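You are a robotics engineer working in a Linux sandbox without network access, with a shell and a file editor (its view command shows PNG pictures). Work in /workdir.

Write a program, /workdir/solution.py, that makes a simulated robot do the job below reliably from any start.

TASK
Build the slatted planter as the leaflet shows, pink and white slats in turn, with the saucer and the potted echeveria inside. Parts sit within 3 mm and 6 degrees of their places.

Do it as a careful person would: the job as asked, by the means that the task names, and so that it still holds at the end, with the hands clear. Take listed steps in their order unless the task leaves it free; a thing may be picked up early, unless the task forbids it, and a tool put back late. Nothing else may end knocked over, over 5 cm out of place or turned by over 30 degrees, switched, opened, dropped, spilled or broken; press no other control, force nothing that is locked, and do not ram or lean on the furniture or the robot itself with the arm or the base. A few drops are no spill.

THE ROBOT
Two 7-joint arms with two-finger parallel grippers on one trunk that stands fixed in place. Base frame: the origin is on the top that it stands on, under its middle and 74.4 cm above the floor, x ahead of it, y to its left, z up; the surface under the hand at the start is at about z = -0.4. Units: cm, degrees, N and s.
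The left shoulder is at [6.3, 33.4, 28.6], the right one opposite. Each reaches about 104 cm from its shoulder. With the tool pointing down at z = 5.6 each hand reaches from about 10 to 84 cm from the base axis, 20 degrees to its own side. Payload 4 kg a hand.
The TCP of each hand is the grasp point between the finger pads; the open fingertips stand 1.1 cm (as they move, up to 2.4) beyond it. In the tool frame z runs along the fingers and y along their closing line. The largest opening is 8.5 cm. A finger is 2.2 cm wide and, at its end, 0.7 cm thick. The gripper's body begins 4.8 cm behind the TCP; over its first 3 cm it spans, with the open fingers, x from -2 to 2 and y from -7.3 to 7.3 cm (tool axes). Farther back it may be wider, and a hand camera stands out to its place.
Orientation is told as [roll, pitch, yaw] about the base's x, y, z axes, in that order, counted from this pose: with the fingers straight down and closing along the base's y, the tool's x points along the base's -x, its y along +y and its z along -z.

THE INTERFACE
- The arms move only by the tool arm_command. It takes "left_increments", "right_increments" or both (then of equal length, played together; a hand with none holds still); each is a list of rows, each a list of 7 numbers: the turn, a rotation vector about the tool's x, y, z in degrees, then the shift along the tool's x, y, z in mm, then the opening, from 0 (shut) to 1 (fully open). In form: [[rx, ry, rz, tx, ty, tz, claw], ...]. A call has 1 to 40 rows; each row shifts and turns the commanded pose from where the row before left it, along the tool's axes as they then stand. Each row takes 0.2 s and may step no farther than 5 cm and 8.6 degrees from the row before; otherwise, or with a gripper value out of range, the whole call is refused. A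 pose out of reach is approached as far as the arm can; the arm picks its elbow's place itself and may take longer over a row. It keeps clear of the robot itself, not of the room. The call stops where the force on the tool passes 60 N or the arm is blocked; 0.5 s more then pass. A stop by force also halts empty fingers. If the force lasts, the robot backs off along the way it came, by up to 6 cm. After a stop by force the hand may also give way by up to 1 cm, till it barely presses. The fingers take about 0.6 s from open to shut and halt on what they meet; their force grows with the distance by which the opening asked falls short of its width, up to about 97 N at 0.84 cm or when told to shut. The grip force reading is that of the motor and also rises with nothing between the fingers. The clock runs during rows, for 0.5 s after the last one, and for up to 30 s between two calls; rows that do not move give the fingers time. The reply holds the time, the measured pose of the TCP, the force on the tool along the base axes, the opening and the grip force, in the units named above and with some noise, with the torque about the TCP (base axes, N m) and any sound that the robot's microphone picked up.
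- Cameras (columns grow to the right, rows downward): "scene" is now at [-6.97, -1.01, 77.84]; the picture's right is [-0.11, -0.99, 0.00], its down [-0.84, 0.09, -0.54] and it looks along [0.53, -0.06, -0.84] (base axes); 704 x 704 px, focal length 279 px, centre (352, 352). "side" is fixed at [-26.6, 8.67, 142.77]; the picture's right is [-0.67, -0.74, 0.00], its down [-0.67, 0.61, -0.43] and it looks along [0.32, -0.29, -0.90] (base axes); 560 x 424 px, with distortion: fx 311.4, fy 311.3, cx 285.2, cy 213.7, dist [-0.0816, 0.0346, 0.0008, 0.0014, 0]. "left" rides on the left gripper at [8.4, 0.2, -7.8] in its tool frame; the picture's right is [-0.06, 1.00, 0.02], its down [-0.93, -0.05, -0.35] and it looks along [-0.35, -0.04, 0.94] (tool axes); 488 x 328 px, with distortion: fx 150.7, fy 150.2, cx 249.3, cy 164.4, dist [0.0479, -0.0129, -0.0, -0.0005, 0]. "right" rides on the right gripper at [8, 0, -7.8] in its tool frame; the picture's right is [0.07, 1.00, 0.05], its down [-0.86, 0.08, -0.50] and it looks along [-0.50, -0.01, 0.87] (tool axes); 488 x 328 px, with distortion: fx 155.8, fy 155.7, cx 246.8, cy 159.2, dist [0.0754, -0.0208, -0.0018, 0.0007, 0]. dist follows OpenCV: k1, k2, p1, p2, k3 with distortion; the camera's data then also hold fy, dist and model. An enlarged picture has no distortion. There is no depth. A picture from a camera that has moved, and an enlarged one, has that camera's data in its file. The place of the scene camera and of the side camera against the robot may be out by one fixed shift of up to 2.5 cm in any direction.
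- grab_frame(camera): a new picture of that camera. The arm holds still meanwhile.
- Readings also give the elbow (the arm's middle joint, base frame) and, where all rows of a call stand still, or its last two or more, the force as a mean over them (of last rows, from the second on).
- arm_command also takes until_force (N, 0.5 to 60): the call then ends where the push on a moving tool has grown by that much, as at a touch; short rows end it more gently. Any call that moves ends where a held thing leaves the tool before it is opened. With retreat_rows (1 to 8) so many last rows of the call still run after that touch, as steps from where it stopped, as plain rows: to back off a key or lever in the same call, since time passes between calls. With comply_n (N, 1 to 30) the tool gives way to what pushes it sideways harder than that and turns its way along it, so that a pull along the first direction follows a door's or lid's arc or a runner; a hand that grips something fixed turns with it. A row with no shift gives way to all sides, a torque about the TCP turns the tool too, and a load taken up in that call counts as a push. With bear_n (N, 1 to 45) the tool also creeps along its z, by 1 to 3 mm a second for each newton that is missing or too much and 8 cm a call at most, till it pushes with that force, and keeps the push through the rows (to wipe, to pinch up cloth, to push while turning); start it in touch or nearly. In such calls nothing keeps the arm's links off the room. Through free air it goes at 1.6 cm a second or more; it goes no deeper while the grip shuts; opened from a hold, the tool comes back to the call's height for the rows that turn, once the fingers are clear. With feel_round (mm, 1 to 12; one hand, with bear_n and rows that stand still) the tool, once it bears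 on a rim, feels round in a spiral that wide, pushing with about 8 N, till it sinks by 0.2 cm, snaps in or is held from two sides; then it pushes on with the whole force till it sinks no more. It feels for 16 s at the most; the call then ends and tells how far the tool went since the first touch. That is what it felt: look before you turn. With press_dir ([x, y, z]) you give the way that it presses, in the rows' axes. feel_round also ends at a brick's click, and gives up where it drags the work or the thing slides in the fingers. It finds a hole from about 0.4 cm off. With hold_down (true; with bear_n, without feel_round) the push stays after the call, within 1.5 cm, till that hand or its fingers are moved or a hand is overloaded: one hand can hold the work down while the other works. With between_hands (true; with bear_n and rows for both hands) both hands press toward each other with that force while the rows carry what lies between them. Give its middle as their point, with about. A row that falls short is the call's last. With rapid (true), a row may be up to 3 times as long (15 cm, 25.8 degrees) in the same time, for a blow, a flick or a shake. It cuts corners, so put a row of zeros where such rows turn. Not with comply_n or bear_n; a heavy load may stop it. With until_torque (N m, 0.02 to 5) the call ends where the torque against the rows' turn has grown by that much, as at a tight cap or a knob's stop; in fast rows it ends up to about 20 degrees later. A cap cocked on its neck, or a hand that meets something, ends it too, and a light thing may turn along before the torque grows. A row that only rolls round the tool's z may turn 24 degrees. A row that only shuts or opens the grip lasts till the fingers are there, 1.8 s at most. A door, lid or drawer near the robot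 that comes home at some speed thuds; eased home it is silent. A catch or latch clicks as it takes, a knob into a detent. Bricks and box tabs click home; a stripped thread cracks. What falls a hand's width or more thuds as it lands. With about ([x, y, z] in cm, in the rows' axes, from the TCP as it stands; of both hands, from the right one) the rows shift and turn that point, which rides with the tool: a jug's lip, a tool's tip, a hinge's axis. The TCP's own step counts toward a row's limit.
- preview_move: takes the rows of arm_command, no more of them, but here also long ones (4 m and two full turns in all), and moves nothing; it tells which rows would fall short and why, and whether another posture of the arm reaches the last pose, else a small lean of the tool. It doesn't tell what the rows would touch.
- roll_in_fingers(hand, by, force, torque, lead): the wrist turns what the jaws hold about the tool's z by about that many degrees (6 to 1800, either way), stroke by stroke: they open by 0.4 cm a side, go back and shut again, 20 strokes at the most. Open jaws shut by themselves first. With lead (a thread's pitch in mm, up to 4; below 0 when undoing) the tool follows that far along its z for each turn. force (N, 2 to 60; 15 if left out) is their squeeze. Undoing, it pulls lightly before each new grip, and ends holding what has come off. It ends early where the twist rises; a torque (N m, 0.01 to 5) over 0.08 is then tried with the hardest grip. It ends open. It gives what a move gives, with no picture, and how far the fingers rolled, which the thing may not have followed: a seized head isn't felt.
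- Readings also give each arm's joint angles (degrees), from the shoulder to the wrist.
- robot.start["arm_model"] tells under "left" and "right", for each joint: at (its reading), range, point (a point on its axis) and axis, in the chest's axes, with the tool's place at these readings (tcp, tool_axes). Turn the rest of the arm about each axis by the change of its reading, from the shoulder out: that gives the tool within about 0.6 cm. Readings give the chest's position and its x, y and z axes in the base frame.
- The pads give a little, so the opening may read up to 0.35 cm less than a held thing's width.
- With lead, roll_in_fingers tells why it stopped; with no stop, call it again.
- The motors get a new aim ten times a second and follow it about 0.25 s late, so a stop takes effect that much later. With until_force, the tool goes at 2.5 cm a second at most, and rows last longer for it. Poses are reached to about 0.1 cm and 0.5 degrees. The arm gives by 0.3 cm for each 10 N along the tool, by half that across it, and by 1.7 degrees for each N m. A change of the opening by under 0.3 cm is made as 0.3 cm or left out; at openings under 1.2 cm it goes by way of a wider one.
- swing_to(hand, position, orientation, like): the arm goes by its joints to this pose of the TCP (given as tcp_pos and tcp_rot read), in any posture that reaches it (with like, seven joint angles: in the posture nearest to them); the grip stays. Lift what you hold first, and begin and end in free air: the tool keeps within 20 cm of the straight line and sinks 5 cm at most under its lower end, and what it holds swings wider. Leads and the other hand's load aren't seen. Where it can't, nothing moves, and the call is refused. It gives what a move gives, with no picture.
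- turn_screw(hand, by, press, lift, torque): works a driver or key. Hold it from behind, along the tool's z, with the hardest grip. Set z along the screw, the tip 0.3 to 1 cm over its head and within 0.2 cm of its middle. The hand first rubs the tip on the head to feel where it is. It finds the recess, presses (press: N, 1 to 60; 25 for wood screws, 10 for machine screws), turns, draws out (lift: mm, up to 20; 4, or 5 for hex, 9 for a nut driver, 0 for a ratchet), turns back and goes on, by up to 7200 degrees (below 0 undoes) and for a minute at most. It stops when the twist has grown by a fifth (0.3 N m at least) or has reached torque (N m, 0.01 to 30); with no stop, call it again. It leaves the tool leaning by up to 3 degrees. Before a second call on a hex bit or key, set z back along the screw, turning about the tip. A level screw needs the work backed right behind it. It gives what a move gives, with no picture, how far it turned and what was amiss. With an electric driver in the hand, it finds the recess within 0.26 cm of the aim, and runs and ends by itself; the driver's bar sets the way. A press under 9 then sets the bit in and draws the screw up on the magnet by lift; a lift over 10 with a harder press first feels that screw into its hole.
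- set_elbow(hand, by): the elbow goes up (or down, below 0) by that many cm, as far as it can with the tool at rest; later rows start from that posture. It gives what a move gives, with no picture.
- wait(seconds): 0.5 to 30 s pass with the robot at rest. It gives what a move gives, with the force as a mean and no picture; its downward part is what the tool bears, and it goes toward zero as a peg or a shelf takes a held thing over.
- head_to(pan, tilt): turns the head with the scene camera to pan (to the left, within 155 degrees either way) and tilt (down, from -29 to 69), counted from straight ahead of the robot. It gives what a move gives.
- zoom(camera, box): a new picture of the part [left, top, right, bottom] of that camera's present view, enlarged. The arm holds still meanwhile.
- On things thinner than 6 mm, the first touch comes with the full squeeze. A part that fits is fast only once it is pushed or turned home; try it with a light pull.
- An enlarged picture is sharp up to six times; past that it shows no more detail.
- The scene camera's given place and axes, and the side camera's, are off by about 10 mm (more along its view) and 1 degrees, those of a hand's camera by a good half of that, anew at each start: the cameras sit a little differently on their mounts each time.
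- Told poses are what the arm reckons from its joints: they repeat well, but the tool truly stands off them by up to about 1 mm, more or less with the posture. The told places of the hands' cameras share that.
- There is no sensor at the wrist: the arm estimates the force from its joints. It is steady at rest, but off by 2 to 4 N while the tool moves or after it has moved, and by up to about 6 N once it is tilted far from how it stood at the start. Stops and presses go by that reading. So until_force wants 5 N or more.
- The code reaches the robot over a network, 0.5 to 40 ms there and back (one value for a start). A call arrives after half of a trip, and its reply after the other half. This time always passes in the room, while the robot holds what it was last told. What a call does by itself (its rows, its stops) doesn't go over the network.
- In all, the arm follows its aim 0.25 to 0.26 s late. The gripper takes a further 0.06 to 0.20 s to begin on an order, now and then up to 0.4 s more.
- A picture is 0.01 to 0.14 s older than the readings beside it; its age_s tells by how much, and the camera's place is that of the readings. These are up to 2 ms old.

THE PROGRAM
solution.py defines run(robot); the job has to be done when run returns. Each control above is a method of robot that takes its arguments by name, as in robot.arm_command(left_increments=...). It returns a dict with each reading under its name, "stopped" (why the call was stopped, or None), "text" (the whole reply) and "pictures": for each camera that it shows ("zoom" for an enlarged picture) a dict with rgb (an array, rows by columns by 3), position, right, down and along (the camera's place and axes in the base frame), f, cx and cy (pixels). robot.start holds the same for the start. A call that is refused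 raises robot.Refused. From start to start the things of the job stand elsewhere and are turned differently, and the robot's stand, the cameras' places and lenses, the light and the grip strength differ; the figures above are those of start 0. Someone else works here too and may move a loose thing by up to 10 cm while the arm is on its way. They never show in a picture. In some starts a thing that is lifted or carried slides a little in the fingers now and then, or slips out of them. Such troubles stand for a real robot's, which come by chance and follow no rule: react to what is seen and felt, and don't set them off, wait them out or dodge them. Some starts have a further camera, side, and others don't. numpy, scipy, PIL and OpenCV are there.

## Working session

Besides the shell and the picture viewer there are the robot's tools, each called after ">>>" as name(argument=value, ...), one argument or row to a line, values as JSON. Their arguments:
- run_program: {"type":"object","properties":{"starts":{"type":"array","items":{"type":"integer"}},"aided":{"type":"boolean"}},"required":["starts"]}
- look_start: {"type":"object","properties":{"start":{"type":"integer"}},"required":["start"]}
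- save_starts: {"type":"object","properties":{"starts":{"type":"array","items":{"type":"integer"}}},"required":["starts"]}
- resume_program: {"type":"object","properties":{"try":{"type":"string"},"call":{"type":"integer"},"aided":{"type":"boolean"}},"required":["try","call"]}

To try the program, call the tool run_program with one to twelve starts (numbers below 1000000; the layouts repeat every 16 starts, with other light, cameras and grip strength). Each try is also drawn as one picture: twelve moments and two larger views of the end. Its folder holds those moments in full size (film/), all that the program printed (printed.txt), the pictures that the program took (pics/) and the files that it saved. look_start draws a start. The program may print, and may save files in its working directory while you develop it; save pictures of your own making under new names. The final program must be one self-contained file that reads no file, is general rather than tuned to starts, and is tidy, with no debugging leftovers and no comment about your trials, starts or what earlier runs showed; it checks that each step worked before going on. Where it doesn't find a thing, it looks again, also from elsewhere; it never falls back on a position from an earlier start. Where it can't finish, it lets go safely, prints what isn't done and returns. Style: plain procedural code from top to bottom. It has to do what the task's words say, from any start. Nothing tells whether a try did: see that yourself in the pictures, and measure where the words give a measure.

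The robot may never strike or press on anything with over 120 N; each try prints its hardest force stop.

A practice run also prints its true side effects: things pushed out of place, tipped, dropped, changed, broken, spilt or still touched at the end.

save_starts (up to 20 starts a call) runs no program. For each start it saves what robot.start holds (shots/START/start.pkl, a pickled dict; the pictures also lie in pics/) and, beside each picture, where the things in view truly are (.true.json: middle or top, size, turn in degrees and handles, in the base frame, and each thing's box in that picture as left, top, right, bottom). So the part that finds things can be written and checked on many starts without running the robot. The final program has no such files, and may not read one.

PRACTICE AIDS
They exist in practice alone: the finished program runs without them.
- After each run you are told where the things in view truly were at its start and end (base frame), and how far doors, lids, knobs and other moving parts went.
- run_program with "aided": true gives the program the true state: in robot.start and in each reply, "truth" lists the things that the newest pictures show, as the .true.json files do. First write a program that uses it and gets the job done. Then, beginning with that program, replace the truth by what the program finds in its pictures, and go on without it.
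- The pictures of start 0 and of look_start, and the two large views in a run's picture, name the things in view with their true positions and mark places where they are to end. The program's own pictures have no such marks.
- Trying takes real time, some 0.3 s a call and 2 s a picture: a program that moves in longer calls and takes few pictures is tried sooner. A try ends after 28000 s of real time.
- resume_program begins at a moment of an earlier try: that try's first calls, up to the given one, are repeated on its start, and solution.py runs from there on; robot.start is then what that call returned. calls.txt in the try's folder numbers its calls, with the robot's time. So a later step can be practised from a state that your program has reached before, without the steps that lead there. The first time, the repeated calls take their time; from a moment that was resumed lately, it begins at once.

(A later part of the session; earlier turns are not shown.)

>>> run_program(
  starts=[1,2,3,4,5,6,7,8,9,10,11,14],
  aided=true,
)

```text
start 1: the program ran to its end; ended at 299 s after 288 calls; force stops 0; side effects: none; picture: runs/008_start1/film.png
truly, at the start (base frame, cm): pink slat middle [23.4, 18.5, 4.5], turned -78.0 degrees; white slat middle [24.3, 14.4, 4.5], turned -79.0 degrees; pink slat middle [25.2, 10.4, 4.5], turned 103.0 degrees; white slat middle [26.1, 6.3, 4.5], turned 103.0 degrees; pink slat middle [32.0, -20.1, 4.5], turned 103.0 degrees; white slat middle [33.8, -28.2, 4.5], turned 103.0 degrees; pink slat middle [32.9, -24.1, 4.5], turned 103.0 degrees; white slat middle [34.7, -32.2, 4.5], turned -77.0 degrees; top ring middle [39.5, 15.5, 2.0], turned -93.0 degrees; drip saucer middle [50.2, -13.5, 1.6], turned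 117.0 degrees; potted echeveria middle [53.8, -27.1, 5.9], turned 96.0 degrees; planter leaflet middle [64.4, 1.0, 12.9], turned -77.0 degrees; planter project board middle [37.8, -4.9, 0.8], turned -77.0 degrees; planter base middle [33.9, -5.8, 1.4], turned -77.0 degrees
truly, at the end (base frame, cm): pink slat middle [34.8, -9.7, 4.8], turned 13.0 degrees; white slat middle [36.0, -2.4, 4.8], turned -32.0 degrees; pink slat middle [29.9, -6.7, 4.8], turned 103.0 degrees; white slat middle [30.4, -3.6, 4.8], turned 58.0 degrees; pink slat middle [33.0, -1.8, 4.8], turned 13.0 degrees; white slat middle [31.7, -9.2, 4.8], turned 148.0 degrees; pink slat middle [37.8, -4.9, 4.8], turned 103.0 degrees; white slat middle [37.3, -7.9, 4.8], turned -122.0 degrees; top ring middle [33.9, -5.8, 7.8], turned -122.0 degrees; drip saucer middle [33.8, -5.8, 2.3], turned 118.0 degrees; potted echeveria middle [33.9, -5.8, 7.0], turned 96.0 degrees; brush pot middle [48.3, 54.0, 4.4], turned -54.0 degrees; yellow t-shirt middle [18.3, 47.7, 3.2], its own corners (two of the hem, then the upper outer ends) [[12.9, 44.0, -0.2], [16.8, 49.7, -0.2], [28.8, 49.0, -0.2], [21.5, 44.4, -0.2]], the middle of its top edge [20.3, 45.9, 7.3], 17% lying open; cactus middle [14.4, -54.8, 7.7], turned -95.0 degrees

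start 2: the program ran to its end; ended at 303 s after 289 calls; force stops 0; side effects: none; picture: runs/008_start2/film.png
truly, at the start (base frame, cm): pink slat middle [23.8, 20.7, 4.3], turned -86.0 degrees; white slat middle [22.9, 32.4, 4.3], turned 94.0 degrees; pink slat middle [23.2, 28.5, 4.3], turned 94.0 degrees; white slat middle [26.0, -8.6, 4.3], turned -86.0 degrees; pink slat middle [25.7, -4.7, 4.3], turned 94.0 degrees; white slat middle [26.3, -12.5, 4.3], turned 94.0 degrees; pink slat middle [23.5, 24.6, 4.3], turned 94.0 degrees; white slat middle [26.6, -16.4, 4.3], turned 94.0 degrees; top ring middle [35.3, 28.7, 1.9], turned -71.0 degrees; drip saucer middle [44.2, 12.0, 1.6], turned 30.0 degrees; potted echeveria middle [36.9, -19.4, 5.6], turned 82.0 degrees; brush pot middle [41.4, 65.6, 4.5], turned -17.0 degrees; planter base middle [29.4, 8.4, 1.4], turned -86.0 degrees; planter project board middle [33.1, 8.7, 0.9], turned -86.0 degrees; planter leaflet middle [60.0, 9.3, 13.0], turned -87.0 degrees; yellow t-shirt middle [21.3, 63.6, 3.2], its own corners (two of the hem, then the upper outer ends) [[15.5, 60.6, -0.1], [20.2, 65.7, -0.1], [32.0, 63.3, -0.1], [24.0, 59.8, -0.2]], the middle of its top edge [23.1, 61.5, 7.4], 17% lying open
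truly, at the end (base frame, cm): pink slat middle [29.1, 12.2, 4.6], turned 4.0 degrees; white slat middle [22.9, 32.4, 4.3], turned 94.0 degrees; pink slat middle [23.2, 28.5, 4.3], turned 94.0 degrees; white slat middle [26.5, 10.9, 4.6], turned -131.0 degrees; pink slat middle [33.2, 8.7, 4.6], turned 94.0 degrees; white slat middle [26.9, 5.5, 4.6], turned 139.0 degrees; pink slat middle [23.5, 24.6, 4.3], turned 94.0 degrees; white slat middle [32.3, 6.0, 4.6], turned 49.0 degrees; top ring middle [29.4, 8.4, 7.4], turned -86.0 degrees; drip saucer middle [29.4, 8.5, 2.3], turned 35.0 degrees; potted echeveria middle [29.3, 8.4, 6.6], turned 82.0 degrees; brush pot middle [41.4, 65.6, 4.5], turned -17.0 degrees; yellow t-shirt middle [21.3, 63.6, 3.2], its own corners (two of the hem, then the upper outer ends) [[15.5, 60.6, -0.1], [20.2, 65.7, -0.1], [32.0, 63.3, -0.1], [24.0, 59.8, -0.2]], the middle of its top edge [23.1, 61.5, 7.4], 17% lying open; planter base middle [29.4, 8.4, 1.4], turned -86.0 degrees; planter project board middle [33.1, 8.7, 0.9], turned -86.0 degrees

start 3: the program ran to its end; ended at 295 s after 292 calls; force stops 0; side effects: none; picture: runs/008_start3/film.png
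truly, at the start (base frame, cm): pink slat middle [26.1, 11.5, 4.5], turned -82.0 degrees; white slat middle [30.5, -18.4, 4.5], turned -82.0 degrees; pink slat middle [24.9, 19.5, 4.5], turned 98.0 degrees; white slat middle [31.1, -22.4, 4.5], turned -82.0 degrees; pink slat middle [31.7, -26.4, 4.5], turned 98.0 degrees; white slat middle [24.4, 23.5, 4.5], turned -82.0 degrees; pink slat middle [25.5, 15.5, 4.5], turned -82.0 degrees; white slat middle [29.9, -14.4, 4.5], turned 98.0 degrees; top ring middle [38.0, 19.4, 2.1], turned 98.0 degrees; drip saucer middle [43.2, 3.8, 1.8], turned 95.0 degrees; potted echeveria middle [38.0, -30.3, 5.9], turned -121.0 degrees; planter leaflet middle [62.4, 9.4, 13.1], turned -81.0 degrees; planter base middle [32.8, -0.8, 1.6], turned -82.0 degrees; planter project board middle [36.5, -0.2, 1.0], turned -82.0 degrees
truly, at the end (base frame, cm): pink slat middle [32.3, 3.1, 4.8], turned 8.0 degrees; white slat middle [30.5, -3.9, 4.8], turned -37.0 degrees; pink slat middle [33.4, -4.7, 4.8], turned -172.0 degrees; white slat middle [36.0, -3.2, 4.8], turned -127.0 degrees; pink slat middle [36.7, -0.3, 4.8], turned 98.0 degrees; white slat middle [35.2, 2.3, 4.8], turned -37.0 degrees; pink slat middle [28.9, -1.4, 4.8], turned -82.0 degrees; white slat middle [29.7, 1.6, 4.8], turned 54.0 degrees; top ring middle [32.8, -0.8, 7.7], turned 53.0 degrees; drip saucer middle [32.8, -0.8, 2.4], turned 96.0 degrees; potted echeveria middle [32.9, -0.8, 6.9], turned -122.0 degrees; yellow t-shirt middle [21.0, 53.7, 3.3], its own corners (two of the hem, then the upper outer ends) [[15.4, 50.4, 0.0], [19.7, 55.8, 0.0], [31.6, 54.2, 0.0], [24.0, 50.2, -0.1]], the middle of its top edge [22.9, 51.8, 7.5], 17% lying open

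start 4: the program ran to its end; ended at 315 s after 296 calls; force stops 0; side effects: none; picture: runs/008_start4/film.png
truly, at the start (base frame, cm): pink slat middle [26.5, 33.3, 4.2], turned 92.0 degrees; white slat middle [26.9, 25.2, 4.2], turned 92.0 degrees; pink slat middle [28.6, -13.6, 4.2], turned -88.0 degrees; white slat middle [26.7, 29.3, 4.2], turned -88.0 degrees; pink slat middle [28.7, -17.7, 4.2], turned 92.0 degrees; white slat middle [27.1, 21.1, 4.2], turned 92.0 degrees; pink slat middle [28.4, -9.5, 4.2], turned 92.0 degrees; white slat middle [28.2, -5.5, 4.2], turned 92.0 degrees; top ring middle [37.0, 27.8, 1.7], turned -157.0 degrees; drip saucer middle [49.8, -3.4, 1.4], turned -86.0 degrees; potted echeveria middle [39.2, -20.6, 5.5], turned -122.0 degrees; planter leaflet middle [63.4, 10.2, 12.7], turned -88.0 degrees; planter base middle [32.5, 8.0, 1.2], turned -88.0 degrees; planter project board middle [36.4, 8.2, 0.6], turned -88.0 degrees
truly, at the end (base frame, cm): pink slat middle [32.6, 4.1, 4.5], turned -178.0 degrees; white slat middle [29.6, 10.8, 4.5], turned 47.0 degrees; pink slat middle [32.4, 12.0, 4.5], turned -178.0 degrees; white slat middle [35.2, 10.9, 4.5], turned -43.0 degrees; pink slat middle [32.4, -18.7, 1.5], turned 75.0 degrees; white slat middle [29.8, 5.1, 4.5], turned 137.0 degrees; pink slat middle [28.5, 7.9, 4.5], turned 91.0 degrees; white slat middle [35.4, 5.3, 4.5], turned 47.0 degrees; top ring middle [32.5, 8.1, 7.4], turned -178.0 degrees; drip saucer middle [32.5, 8.0, 2.1], turned -87.0 degrees; potted echeveria middle [32.5, 8.1, 6.6], turned -122.0 degrees; yellow t-shirt middle [26.4, 63.5, 2.9], its own corners (two of the hem, then the upper outer ends) [[20.5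, 60.7, -0.4], [25.4, 65.7, -0.4], [37.0, 62.8, -0.4], [29.0, 59.6, -0.5]], the middle of its top edge [28.1, 61.3, 7.1], 17% lying open; cactus middle [61.5, 56.1, 7.5], turned -128.0 degrees; planter base middle [32.5, 8.1, 1.2], turned -88.0 degrees; planter project board middle [36.4, 8.2, 0.6], turned -88.0 degrees

start 5: the program ran to its end; ended at 290 s after 286 calls; force stops 0; side effects: none; picture: runs/008_start5/film.png
truly, at the start (base frame, cm): pink slat middle [25.1, -22.4, 4.0], turned -99.0 degrees; white slat middle [31.4, 18.2, 4.0], turned 81.0 degrees; pink slat middle [30.2, 10.5, 4.0], turned -99.0 degrees; white slat middle [30.8, 14.3, 4.0], turned -99.0 degrees; pink slat middle [25.7, -18.5, 4.0], turned 81.0 degrees; white slat middle [24.5, -26.2, 4.0], turned 81.0 degrees; pink slat middle [29.6, 6.6, 4.0], turned -99.0 degrees; white slat middle [23.9, -30.1, 4.0], turned 81.0 degrees; top ring middle [41.1, 10.3, 1.6], turned -71.0 degrees; drip saucer middle [45.4, -24.5, 1.3], turned 114.0 degrees; potted echeveria middle [31.1, -34.3, 5.3], turned 7.0 degrees; cactus middle [57.3, -56.8, 7.5], turned 69.0 degrees; planter leaflet middle [62.9, -11.4, 12.7], turned -99.0 degrees; planter project board middle [35.9, -7.2, 0.5], turned -99.0 degrees; planter base middle [32.2, -6.7, 1.1], turned -99.0 degrees; cactus middle [70.1, 20.4, 7.5], turned -157.0 degrees
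truly, at the end (base frame, cm): pink slat middle [36.1, -7.4, 4.3], turned -99.0 degrees; white slat middle [35.4, -4.6, 4.3], turned 126.0 degrees; pink slat middle [31.8, -10.6, 4.3], turned -10.0 degrees; white slat middle [30.2, -3.7, 4.3], turned -144.0 degrees; pink slat middle [33.0, -3.1, 4.3], turned -9.0 degrees; white slat middle [24.5, -26.2, 4.0], turned 81.0 degrees; pink slat middle [28.6, -6.2, 4.3], turned -99.0 degrees; white slat middle [23.9, -30.1, 4.0], turned 81.0 degrees; top ring middle [32.4, -6.8, 7.1], turned -99.0 degrees; drip saucer middle [32.3, -6.8, 1.9], turned 113.0 degrees; potted echeveria middle [32.2, -6.7, 6.3], turned 7.0 degrees; yellow t-shirt middle [37.0, 48.9, 2.9], its own corners (two of the hem, then the upper outer ends) [[30.7, 47.4, -0.4], [36.4, 51.3, -0.4], [47.3, 46.2, -0.4], [38.8, 44.6, -0.5]], the middle of its top edge [38.2, 46.5, 7.1], 17% lying open; clear tub middle [60.9, 44.1, 6.0], turned 37.0 degrees; cactus middle [57.3, -56.8, 7.5], turned 69.0 degrees

start 6: the program ran to its end; ended at 286 s after 287 calls; force stops 0; side effects: none; picture: runs/008_start6/film.png
truly, at the start (base frame, cm): pink slat middle [33.3, 27.3, 3.8], turned -103.0 degrees; white slat middle [35.1, 35.1, 3.8], turned -103.0 degrees; pink slat middle [24.0, -13.2, 3.8], turned -103.0 degrees; white slat middle [32.4, 23.5, 3.8], turned 77.0 degrees; pink slat middle [26.6, -1.7, 3.8], turned 77.0 degrees; white slat middle [34.2, 31.2, 3.8], turned 77.0 degrees; pink slat middle [24.8, -9.4, 3.8], turned 77.0 degrees; white slat middle [25.7, -5.5, 3.8], turned 77.0 degrees; top ring middle [46.6, 25.2, 1.3], turned 74.0 degrees; drip saucer middle [35.9, -3.2, 1.0], turned 59.0 degrees; potted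 echeveria middle [29.7, -17.5, 5.1], turned 38.0 degrees; planter base middle [34.1, 9.8, 0.8], turned -103.0 degrees; planter project board middle [37.8, 9.0, 0.3], turned -103.0 degrees; planter leaflet middle [64.4, 4.6, 12.4], turned -102.0 degrees
truly, at the end (base frame, cm): pink slat middle [33.2, 6.0, 4.0], turned -12.0 degrees; white slat middle [37.4, 11.9, 4.0], turned -57.0 degrees; pink slat middle [23.0, -17.3, 2.0], turned 77.0 degrees; white slat middle [30.8, 7.7, 4.0], turned 122.0 degrees; pink slat middle [30.3, 10.7, 4.0], turned 77.0 degrees; white slat middle [32.0, 13.1, 4.0], turned 32.0 degrees; pink slat middle [34.9, 13.5, 4.0], turned -13.0 degrees; white slat middle [36.2, 6.6, 4.0], turned 32.0 degrees; top ring middle [46.6, 25.4, 1.3], turned 74.0 degrees; drip saucer middle [34.1, 9.8, 1.7], turned 59.0 degrees; potted echeveria middle [34.0, 9.7, 6.1], turned 38.0 degrees; yellow t-shirt middle [42.9, 64.9, 2.6], its own corners (two of the hem, then the upper outer ends) [[36.5, 63.8, -0.7], [42.5, 67.3, -0.7], [53.0, 61.5, -0.7], [44.4, 60.5, -0.8]], the middle of its top edge [43.9, 62.4, 6.8], 17% lying open; brush pot middle [16.1, 63.0, 3.9], turned -104.0 degrees; planter base middle [34.1, 9.8, 0.8], turned -103.0 degrees; planter project board middle [37.8, 9.0, 0.3], turned -103.0 degrees

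start 7: the program ran to its end; ended at 308 s after 291 calls; force stops 0; side effects: none; picture: runs/008_start7/film.png
truly, at the start (base frame, cm): pink slat middle [21.4, 23.1, 4.4], turned 100.0 degrees; white slat middle [22.8, 14.9, 4.4], turned 100.0 degrees; pink slat middle [22.1, 19.0, 4.4], turned 100.0 degrees; white slat middle [23.5, 10.8, 4.4], turned 100.0 degrees; pink slat middle [30.1, -28.4, 4.4], turned -80.0 degrees; white slat middle [28.0, -16.1, 4.4], turned -80.0 degrees; pink slat middle [29.4, -24.3, 4.4], turned 100.0 degrees; white slat middle [28.7, -20.2, 4.4], turned 100.0 degrees; top ring middle [34.7, 18.3, 1.8], turned -101.0 degrees; drip saucer middle [47.1, -3.6, 1.5], turned -68.0 degrees; potted echeveria middle [41.9, -28.8, 5.8], turned -48.0 degrees; planter leaflet middle [61.5, 3.4, 12.8], turned -80.0 degrees; planter project board middle [34.6, -1.1, 0.7], turned -80.0 degrees; planter base middle [30.6, -1.8, 1.3], turned -80.0 degrees
truly, at the end (base frame, cm): pink slat middle [21.4, 23.1, 4.4], turned 100.0 degrees; white slat middle [33.0, 1.5, 4.7], turned 145.0 degrees; pink slat middle [26.6, -2.5, 4.7], turned 100.0 degrees; white slat middle [27.3, 0.5, 4.7], turned 55.0 degrees; pink slat middle [34.6, -1.2, 4.7], turned -80.0 degrees; white slat middle [28.3, -5.2, 4.7], turned -35.0 degrees; pink slat middle [29.9, 2.2, 4.7], turned 10.0 degrees; white slat middle [34.0, -4.2, 4.7], turned 55.0 degrees; top ring middle [30.7, -1.8, 7.7], turned -125.0 degrees; drip saucer middle [30.5, -1.8, 2.2], turned -67.0 degrees; potted echeveria middle [30.6, -1.7, 6.9], turned -46.0 degrees; cactus middle [38.8, 58.7, 7.6], turned 117.0 degrees; yellow t-shirt middle [17.8, 52.4, 3.0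], its own corners (two of the hem, then the upper outer ends) [[12.3, 49.0, -0.4], [16.5, 54.5, -0.4], [28.4, 53.1, -0.4], [20.8, 49.0, -0.4]], the middle of its top edge [19.7, 50.5, 7.2], 17% lying open

start 8: the program ran to its end; ended at 297 s after 281 calls; force stops 1, the hardest at 73 N; side effects: none; picture: runs/008_start8/film.png
truly, at the start (base frame, cm): pink slat middle [23.7, 16.9, 4.4], turned 91.0 degrees; white slat middle [24.6, -22.8, 4.4], turned 91.0 degrees; pink slat middle [23.5, 25.3, 4.4], turned -89.0 degrees; white slat middle [24.5, -18.6, 4.4], turned 91.0 degrees; pink slat middle [24.4, -14.4, 4.4], turned 91.0 degrees; white slat middle [23.6, 21.1, 4.4], turned -89.0 degrees; pink slat middle [23.8, 12.8, 4.4], turned 91.0 degrees; white slat middle [24.7, -26.9, 4.4], turned 91.0 degrees; top ring middle [38.2, 19.2, 1.9], turned -115.0 degrees; drip saucer middle [31.5, -12.4, 1.6], turned -108.0 degrees; potted echeveria middle [33.4, -21.4, 5.8], turned -122.0 degrees; planter leaflet middle [60.2, -2.6, 12.8], turned -89.0 degrees; cactus middle [61.9, 33.3, 7.6], turned 1.0 degrees; planter project board middle [33.0, -0.6, 0.8], turned -89.0 degrees; planter base middle [29.1, -0.7, 1.4], turned -89.0 degrees; brush pot middle [52.6, 55.3, 4.3], turned 147.0 degrees
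truly, at the end (base frame, cm): pink slat middle [28.7, -1.0, 2.1], turned 88.0 degrees; white slat middle [27.2, -5.3, 5.1], turned 145.0 degrees; pink slat middle [23.5, 25.3, 4.4], turned -89.0 degrees; white slat middle [26.2, 2.0, 4.7], turned 47.0 degrees; pink slat middle [33.3, -0.7, 4.7], turned 92.0 degrees; white slat middle [32.0, 2.2, 4.7], turned -43.0 degrees; pink slat middle [29.0, 3.3, 4.7], turned -178.0 degrees; white slat middle [33.6, -5.1, 2.1], turned 47.0 degrees; top ring middle [29.2, -0.7, 8.1], turned -133.0 degrees; drip saucer middle [31.8, -13.1, 1.6], turned -114.0 degrees; potted echeveria middle [31.0, -33.8, 3.1], turned 71.0 degrees; yellow t-shirt middle [24.2, 54.8, 3.1], its own corners (two of the hem, then the upper outer ends) [[18.3, 52.2, -0.3], [23.2, 57.0, -0.3], [34.8, 54.0, -0.3], [26.7, 50.9, -0.3]], the middle of its top edge [25.8, 52.7, 7.2], 17% lying open; brush pot middle [52.6, 55.3, 4.3], turned 147.0 degrees; cactus middle [61.9, 33.3, 7.6], turned 1.0 degrees; cactus middle [7.6, 56.5, 7.6], turned -1.0 degrees

start 9: the program ran to its end; ended at 297 s after 290 calls; force stops 0; side effects: none; picture: runs/008_start9/film.png
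truly, at the start (base frame, cm): pink slat middle [20.9, 24.0, 4.4], turned 101.0 degrees; white slat middle [22.3, 16.3, 4.4], turned 101.0 degrees; pink slat middle [21.6, 20.1, 4.4], turned 101.0 degrees; white slat middle [28.5, -16.6, 4.4], turned 101.0 degrees; pink slat middle [27.8, -12.8, 4.4], turned 101.0 degrees; white slat middle [23.0, 12.4, 4.4], turned -79.0 degrees; pink slat middle [29.2, -20.5, 4.4], turned -79.0 degrees; white slat middle [29.9, -24.3, 4.4], turned 101.0 degrees; top ring middle [35.3, 19.9, 2.0], turned -58.0 degrees; drip saucer middle [42.4, -0.8, 1.7], turned 169.0 degrees; potted echeveria middle [48.3, -23.0, 5.7], turned -116.0 degrees; planter leaflet middle [60.1, 6.6, 13.1], turned -80.0 degrees; planter project board middle [33.7, 1.4, 0.9], turned -79.0 degrees; planter base middle [30.0, 0.7, 1.5], turned -79.0 degrees; cactus middle [70.8, -26.0, 7.8], turned -131.0 degrees
truly, at the end (base frame, cm): pink slat middle [20.9, 24.0, 4.4], turned 101.0 degrees; white slat middle [32.2, 3.9, 4.7], turned 147.0 degrees; pink slat middle [26.3, 0.0, 4.7], turned 102.0 degrees; white slat middle [27.9, -2.5, 4.7], turned 146.0 degrees; pink slat middle [29.4, 4.4, 4.7], turned 11.0 degrees; white slat middle [26.9, 2.9, 4.7], turned -124.0 degrees; pink slat middle [33.8, 1.4, 4.7], turned -79.0 degrees; white slat middle [33.2, -1.4, 4.7], turned 56.0 degrees; top ring middle [30.1, 0.7, 7.5], turned -79.0 degrees; drip saucer middle [30.0, 0.6, 2.3], turned 169.0 degrees; potted echeveria middle [30.1, 0.7, 6.7], turned -116.0 degrees; brush pot middle [48.9, 56.0, 4.5], turned -176.0 degrees; yellow t-shirt middle [16.0, 54.6, 3.3], its own corners (two of the hem, then the upper outer ends) [[10.5, 51.1, -0.1],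 [14.6, 56.7, -0.1], [26.6, 55.5, -0.1], [19.1, 51.2, -0.1]], the middle of its top edge [17.9, 52.8, 7.5], 17% lying open

start 10: the program ran to its end; ended at 305 s after 297 calls; force stops 0; side effects: none; picture: runs/008_start10/film.png
truly, at the start (base frame, cm): pink slat middle [21.2, -17.2, 3.7], turned 77.0 degrees; white slat middle [23.8, -5.7, 3.7], turned -103.0 degrees; pink slat middle [29.5, 19.2, 3.7], turned 79.0 degrees; white slat middle [31.3, 26.9, 3.7], turned -103.0 degrees; pink slat middle [30.4, 23.1, 3.7], turned -103.0 degrees; white slat middle [22.1, -13.3, 3.7], turned 77.0 degrees; pink slat middle [22.9, -9.5, 3.7], turned 77.0 degrees; white slat middle [32.1, 30.7, 3.7], turned 77.0 degrees; top ring middle [44.9, 21.8, 1.3], turned 98.0 degrees; drip saucer middle [46.4, -1.4, 1.0], turned 135.0 degrees; potted echeveria middle [32.0, -25.1, 5.0], turned -51.0 degrees; planter leaflet middle [63.4, 7.9, 12.4], turned -102.0 degrees; planter base middle [31.2, 5.7, 0.8], turned -103.0 degrees; planter project board middle [34.9, 4.9, 0.2], turned -103.0 degrees
truly, at the end (base frame, cm): pink slat middle [34.9, 4.8, 4.0], turned 77.0 degrees; white slat middle [27.9, 3.7, 4.0], turned -58.0 degrees; pink slat middle [27.5, 6.6, 4.0], turned 78.0 degrees; white slat middle [29.2, 8.9, 4.0], turned -148.0 degrees; pink slat middle [30.3, 2.0, 4.0], turned -13.0 degrees; white slat middle [33.2, 2.4, 4.0], turned 32.0 degrees; pink slat middle [32.1, 9.4, 4.0], turned -12.0 degrees; white slat middle [34.4, 7.7, 4.0], turned 122.0 degrees; top ring middle [31.2, 5.7, 6.8], turned 77.0 degrees; drip saucer middle [31.1, 5.7, 1.6], turned 134.0 degrees; potted echeveria middle [31.2, 5.8, 6.0], turned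 -51.0 degrees; yellow t-shirt middle [39.9, 60.8, 2.6], its own corners (two of the hem, then the upper outer ends) [[33.5, 59.7, -0.8], [39.4, 63.2, -0.8], [49.9, 57.4, -0.7], [41.4, 56.5, -0.8]], the middle of its top edge [40.9, 58.3, 6.8], 17% lying open

start 11: the program ran to its end; ended at 299 s after 289 calls; force stops 0; side effects: none; picture: runs/008_start11/film.png
truly, at the start (base frame, cm): pink slat middle [21.2, -21.9, 4.3], turned -96.0 degrees; white slat middle [25.9, 23.3, 4.3], turned 84.0 degrees; pink slat middle [25.5, 19.3, 4.3], turned 84.0 degrees; white slat middle [22.4, -10.1, 4.3], turned 84.0 degrees; pink slat middle [25.1, 15.4, 4.3], turned 84.0 degrees; white slat middle [22.0, -14.1, 4.3], turned 84.0 degrees; pink slat middle [21.6, -18.0, 4.3], turned 84.0 degrees; white slat middle [26.3, 27.2, 4.3], turned 83.0 degrees; top ring middle [37.4, 20.5, 1.9], turned -73.0 degrees; drip saucer middle [38.0, 0.2, 1.6], turned -70.0 degrees; potted echeveria middle [37.2, -24.6, 5.6], turned 180.0 degrees; planter leaflet middle [58.1, -7.1, 13.0], turned -97.0 degrees; planter project board middle [32.2, 1.8, 0.8], turned -96.0 degrees; planter base middle [28.4, 2.1, 1.4], turned -96.0 degrees
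truly, at the end (base frame, cm): pink slat middle [21.2, -21.9, 4.3], turned -96.0 degrees; white slat middle [26.0, 5.0, 4.6], turned 39.0 degrees; pink slat middle [28.1, -1.8, 4.6], turned 174.0 degrees; white slat middle [25.4, -0.4, 4.6], turned 128.0 degrees; pink slat middle [24.6, 2.5, 4.6], turned 84.0 degrees; white slat middle [30.9, -0.9, 4.6], turned 39.0 degrees; pink slat middle [28.8, 5.9, 4.6], turned -6.0 degrees; white slat middle [31.4, 4.5, 4.6], turned 129.0 degrees; top ring middle [28.5, 2.1, 7.5], turned -96.0 degrees; drip saucer middle [28.4, 2.0, 2.3], turned -69.0 degrees; potted echeveria middle [28.4, 2.2, 6.7], turned 180.0 degrees; yellow t-shirt middle [30.4, 57.9, 3.2], its own corners (two of the hem, then the upper outer ends) [[24.2, 56.0, -0.1], [29.7, 60.2, -0.1], [40.9, 55.7, -0.1], [32.4, 53.7, -0.2]], the middle of its top edge [31.8, 55.5, 7.4], 17% lying open; clear tub middle [54.0, 56.9, 6.3], turned -39.0 degrees; cactus middle [10.2, 55.4, 7.8], turned 132.0 degrees; brush pot middle [69.0, 46.6, 4.5], turned 140.0 degrees

start 14: the program ran to its end; ended at 296 s after 292 calls; force stops 0; side effects: none; picture: runs/008_start14/film.png
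truly, at the start (base frame, cm): pink slat middle [26.2, -19.4, 4.7], turned 83.0 degrees; white slat middle [31.0, 19.7, 4.7], turned 83.0 degrees; pink slat middle [31.5, 23.8, 4.7], turned 83.0 degrees; white slat middle [30.5, 15.6, 4.7], turned 83.0 degrees; pink slat middle [25.7, -23.6, 4.7], turned -97.0 degrees; white slat middle [32.0, 27.9, 4.7], turned 83.0 degrees; pink slat middle [26.7, -15.3, 4.7], turned 83.0 degrees; white slat middle [27.2, -11.2, 4.7], turned -97.0 degrees; top ring middle [44.4, 20.1, 2.2], turned 57.0 degrees; drip saucer middle [45.9, 2.7, 1.8], turned -127.0 degrees; potted echeveria middle [43.4, -28.3, 6.1], turned 137.0 degrees; planter leaflet middle [64.6, -0.5, 13.1], turned -97.0 degrees; planter project board middle [37.7, 1.1, 1.0], turned -97.0 degrees; planter base middle [33.7, 1.6, 1.6], turned -97.0 degrees; window handle middle [80.1, 0.7, 63.5], turned to 0.0 degrees (shut 0.0, open 90.0)
truly, at the end (base frame, cm): pink slat middle [34.3, 5.6, 5.0], turned -8.0 degrees; white slat middle [31.3, 4.8, 5.0], turned 38.0 degrees; pink slat middle [33.2, -2.4, 5.0], turned 173.0 degrees; white slat middle [30.5, -0.9, 5.0], turned 128.0 degrees; pink slat middle [37.7, 1.1, 5.0], turned -97.0 degrees; white slat middle [36.9, 4.0, 5.0], turned 128.0 degrees; pink slat middle [29.7, 2.1, 5.0], turned 82.0 degrees; white slat middle [36.2, -1.6, 5.0], turned -142.0 degrees; top ring middle [33.7, 1.6, 8.0], turned 38.0 degrees; drip saucer middle [33.7, 1.6, 2.5], turned -127.0 degrees; potted echeveria middle [33.8, 1.6, 7.1], turned 137.0 degrees; yellow t-shirt middle [36.8, 57.3, 3.3], its own corners (two of the hem, then the upper outer ends) [[30.6, 55.5, 0.0], [36.2, 59.6, 0.0], [47.2, 54.9, 0.0], [38.8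, 53.1, -0.1]], the middle of its top edge [38.1, 54.9, 7.5], 17% lying open; brush pot middle [64.4, 50.7, 4.6], turned -20.0 degrees
truly, parts that move: window handle turns from 0 (shut) to 90 (open) degrees: 0 at the start, 0 to 0 on the way, 0 at the end
```

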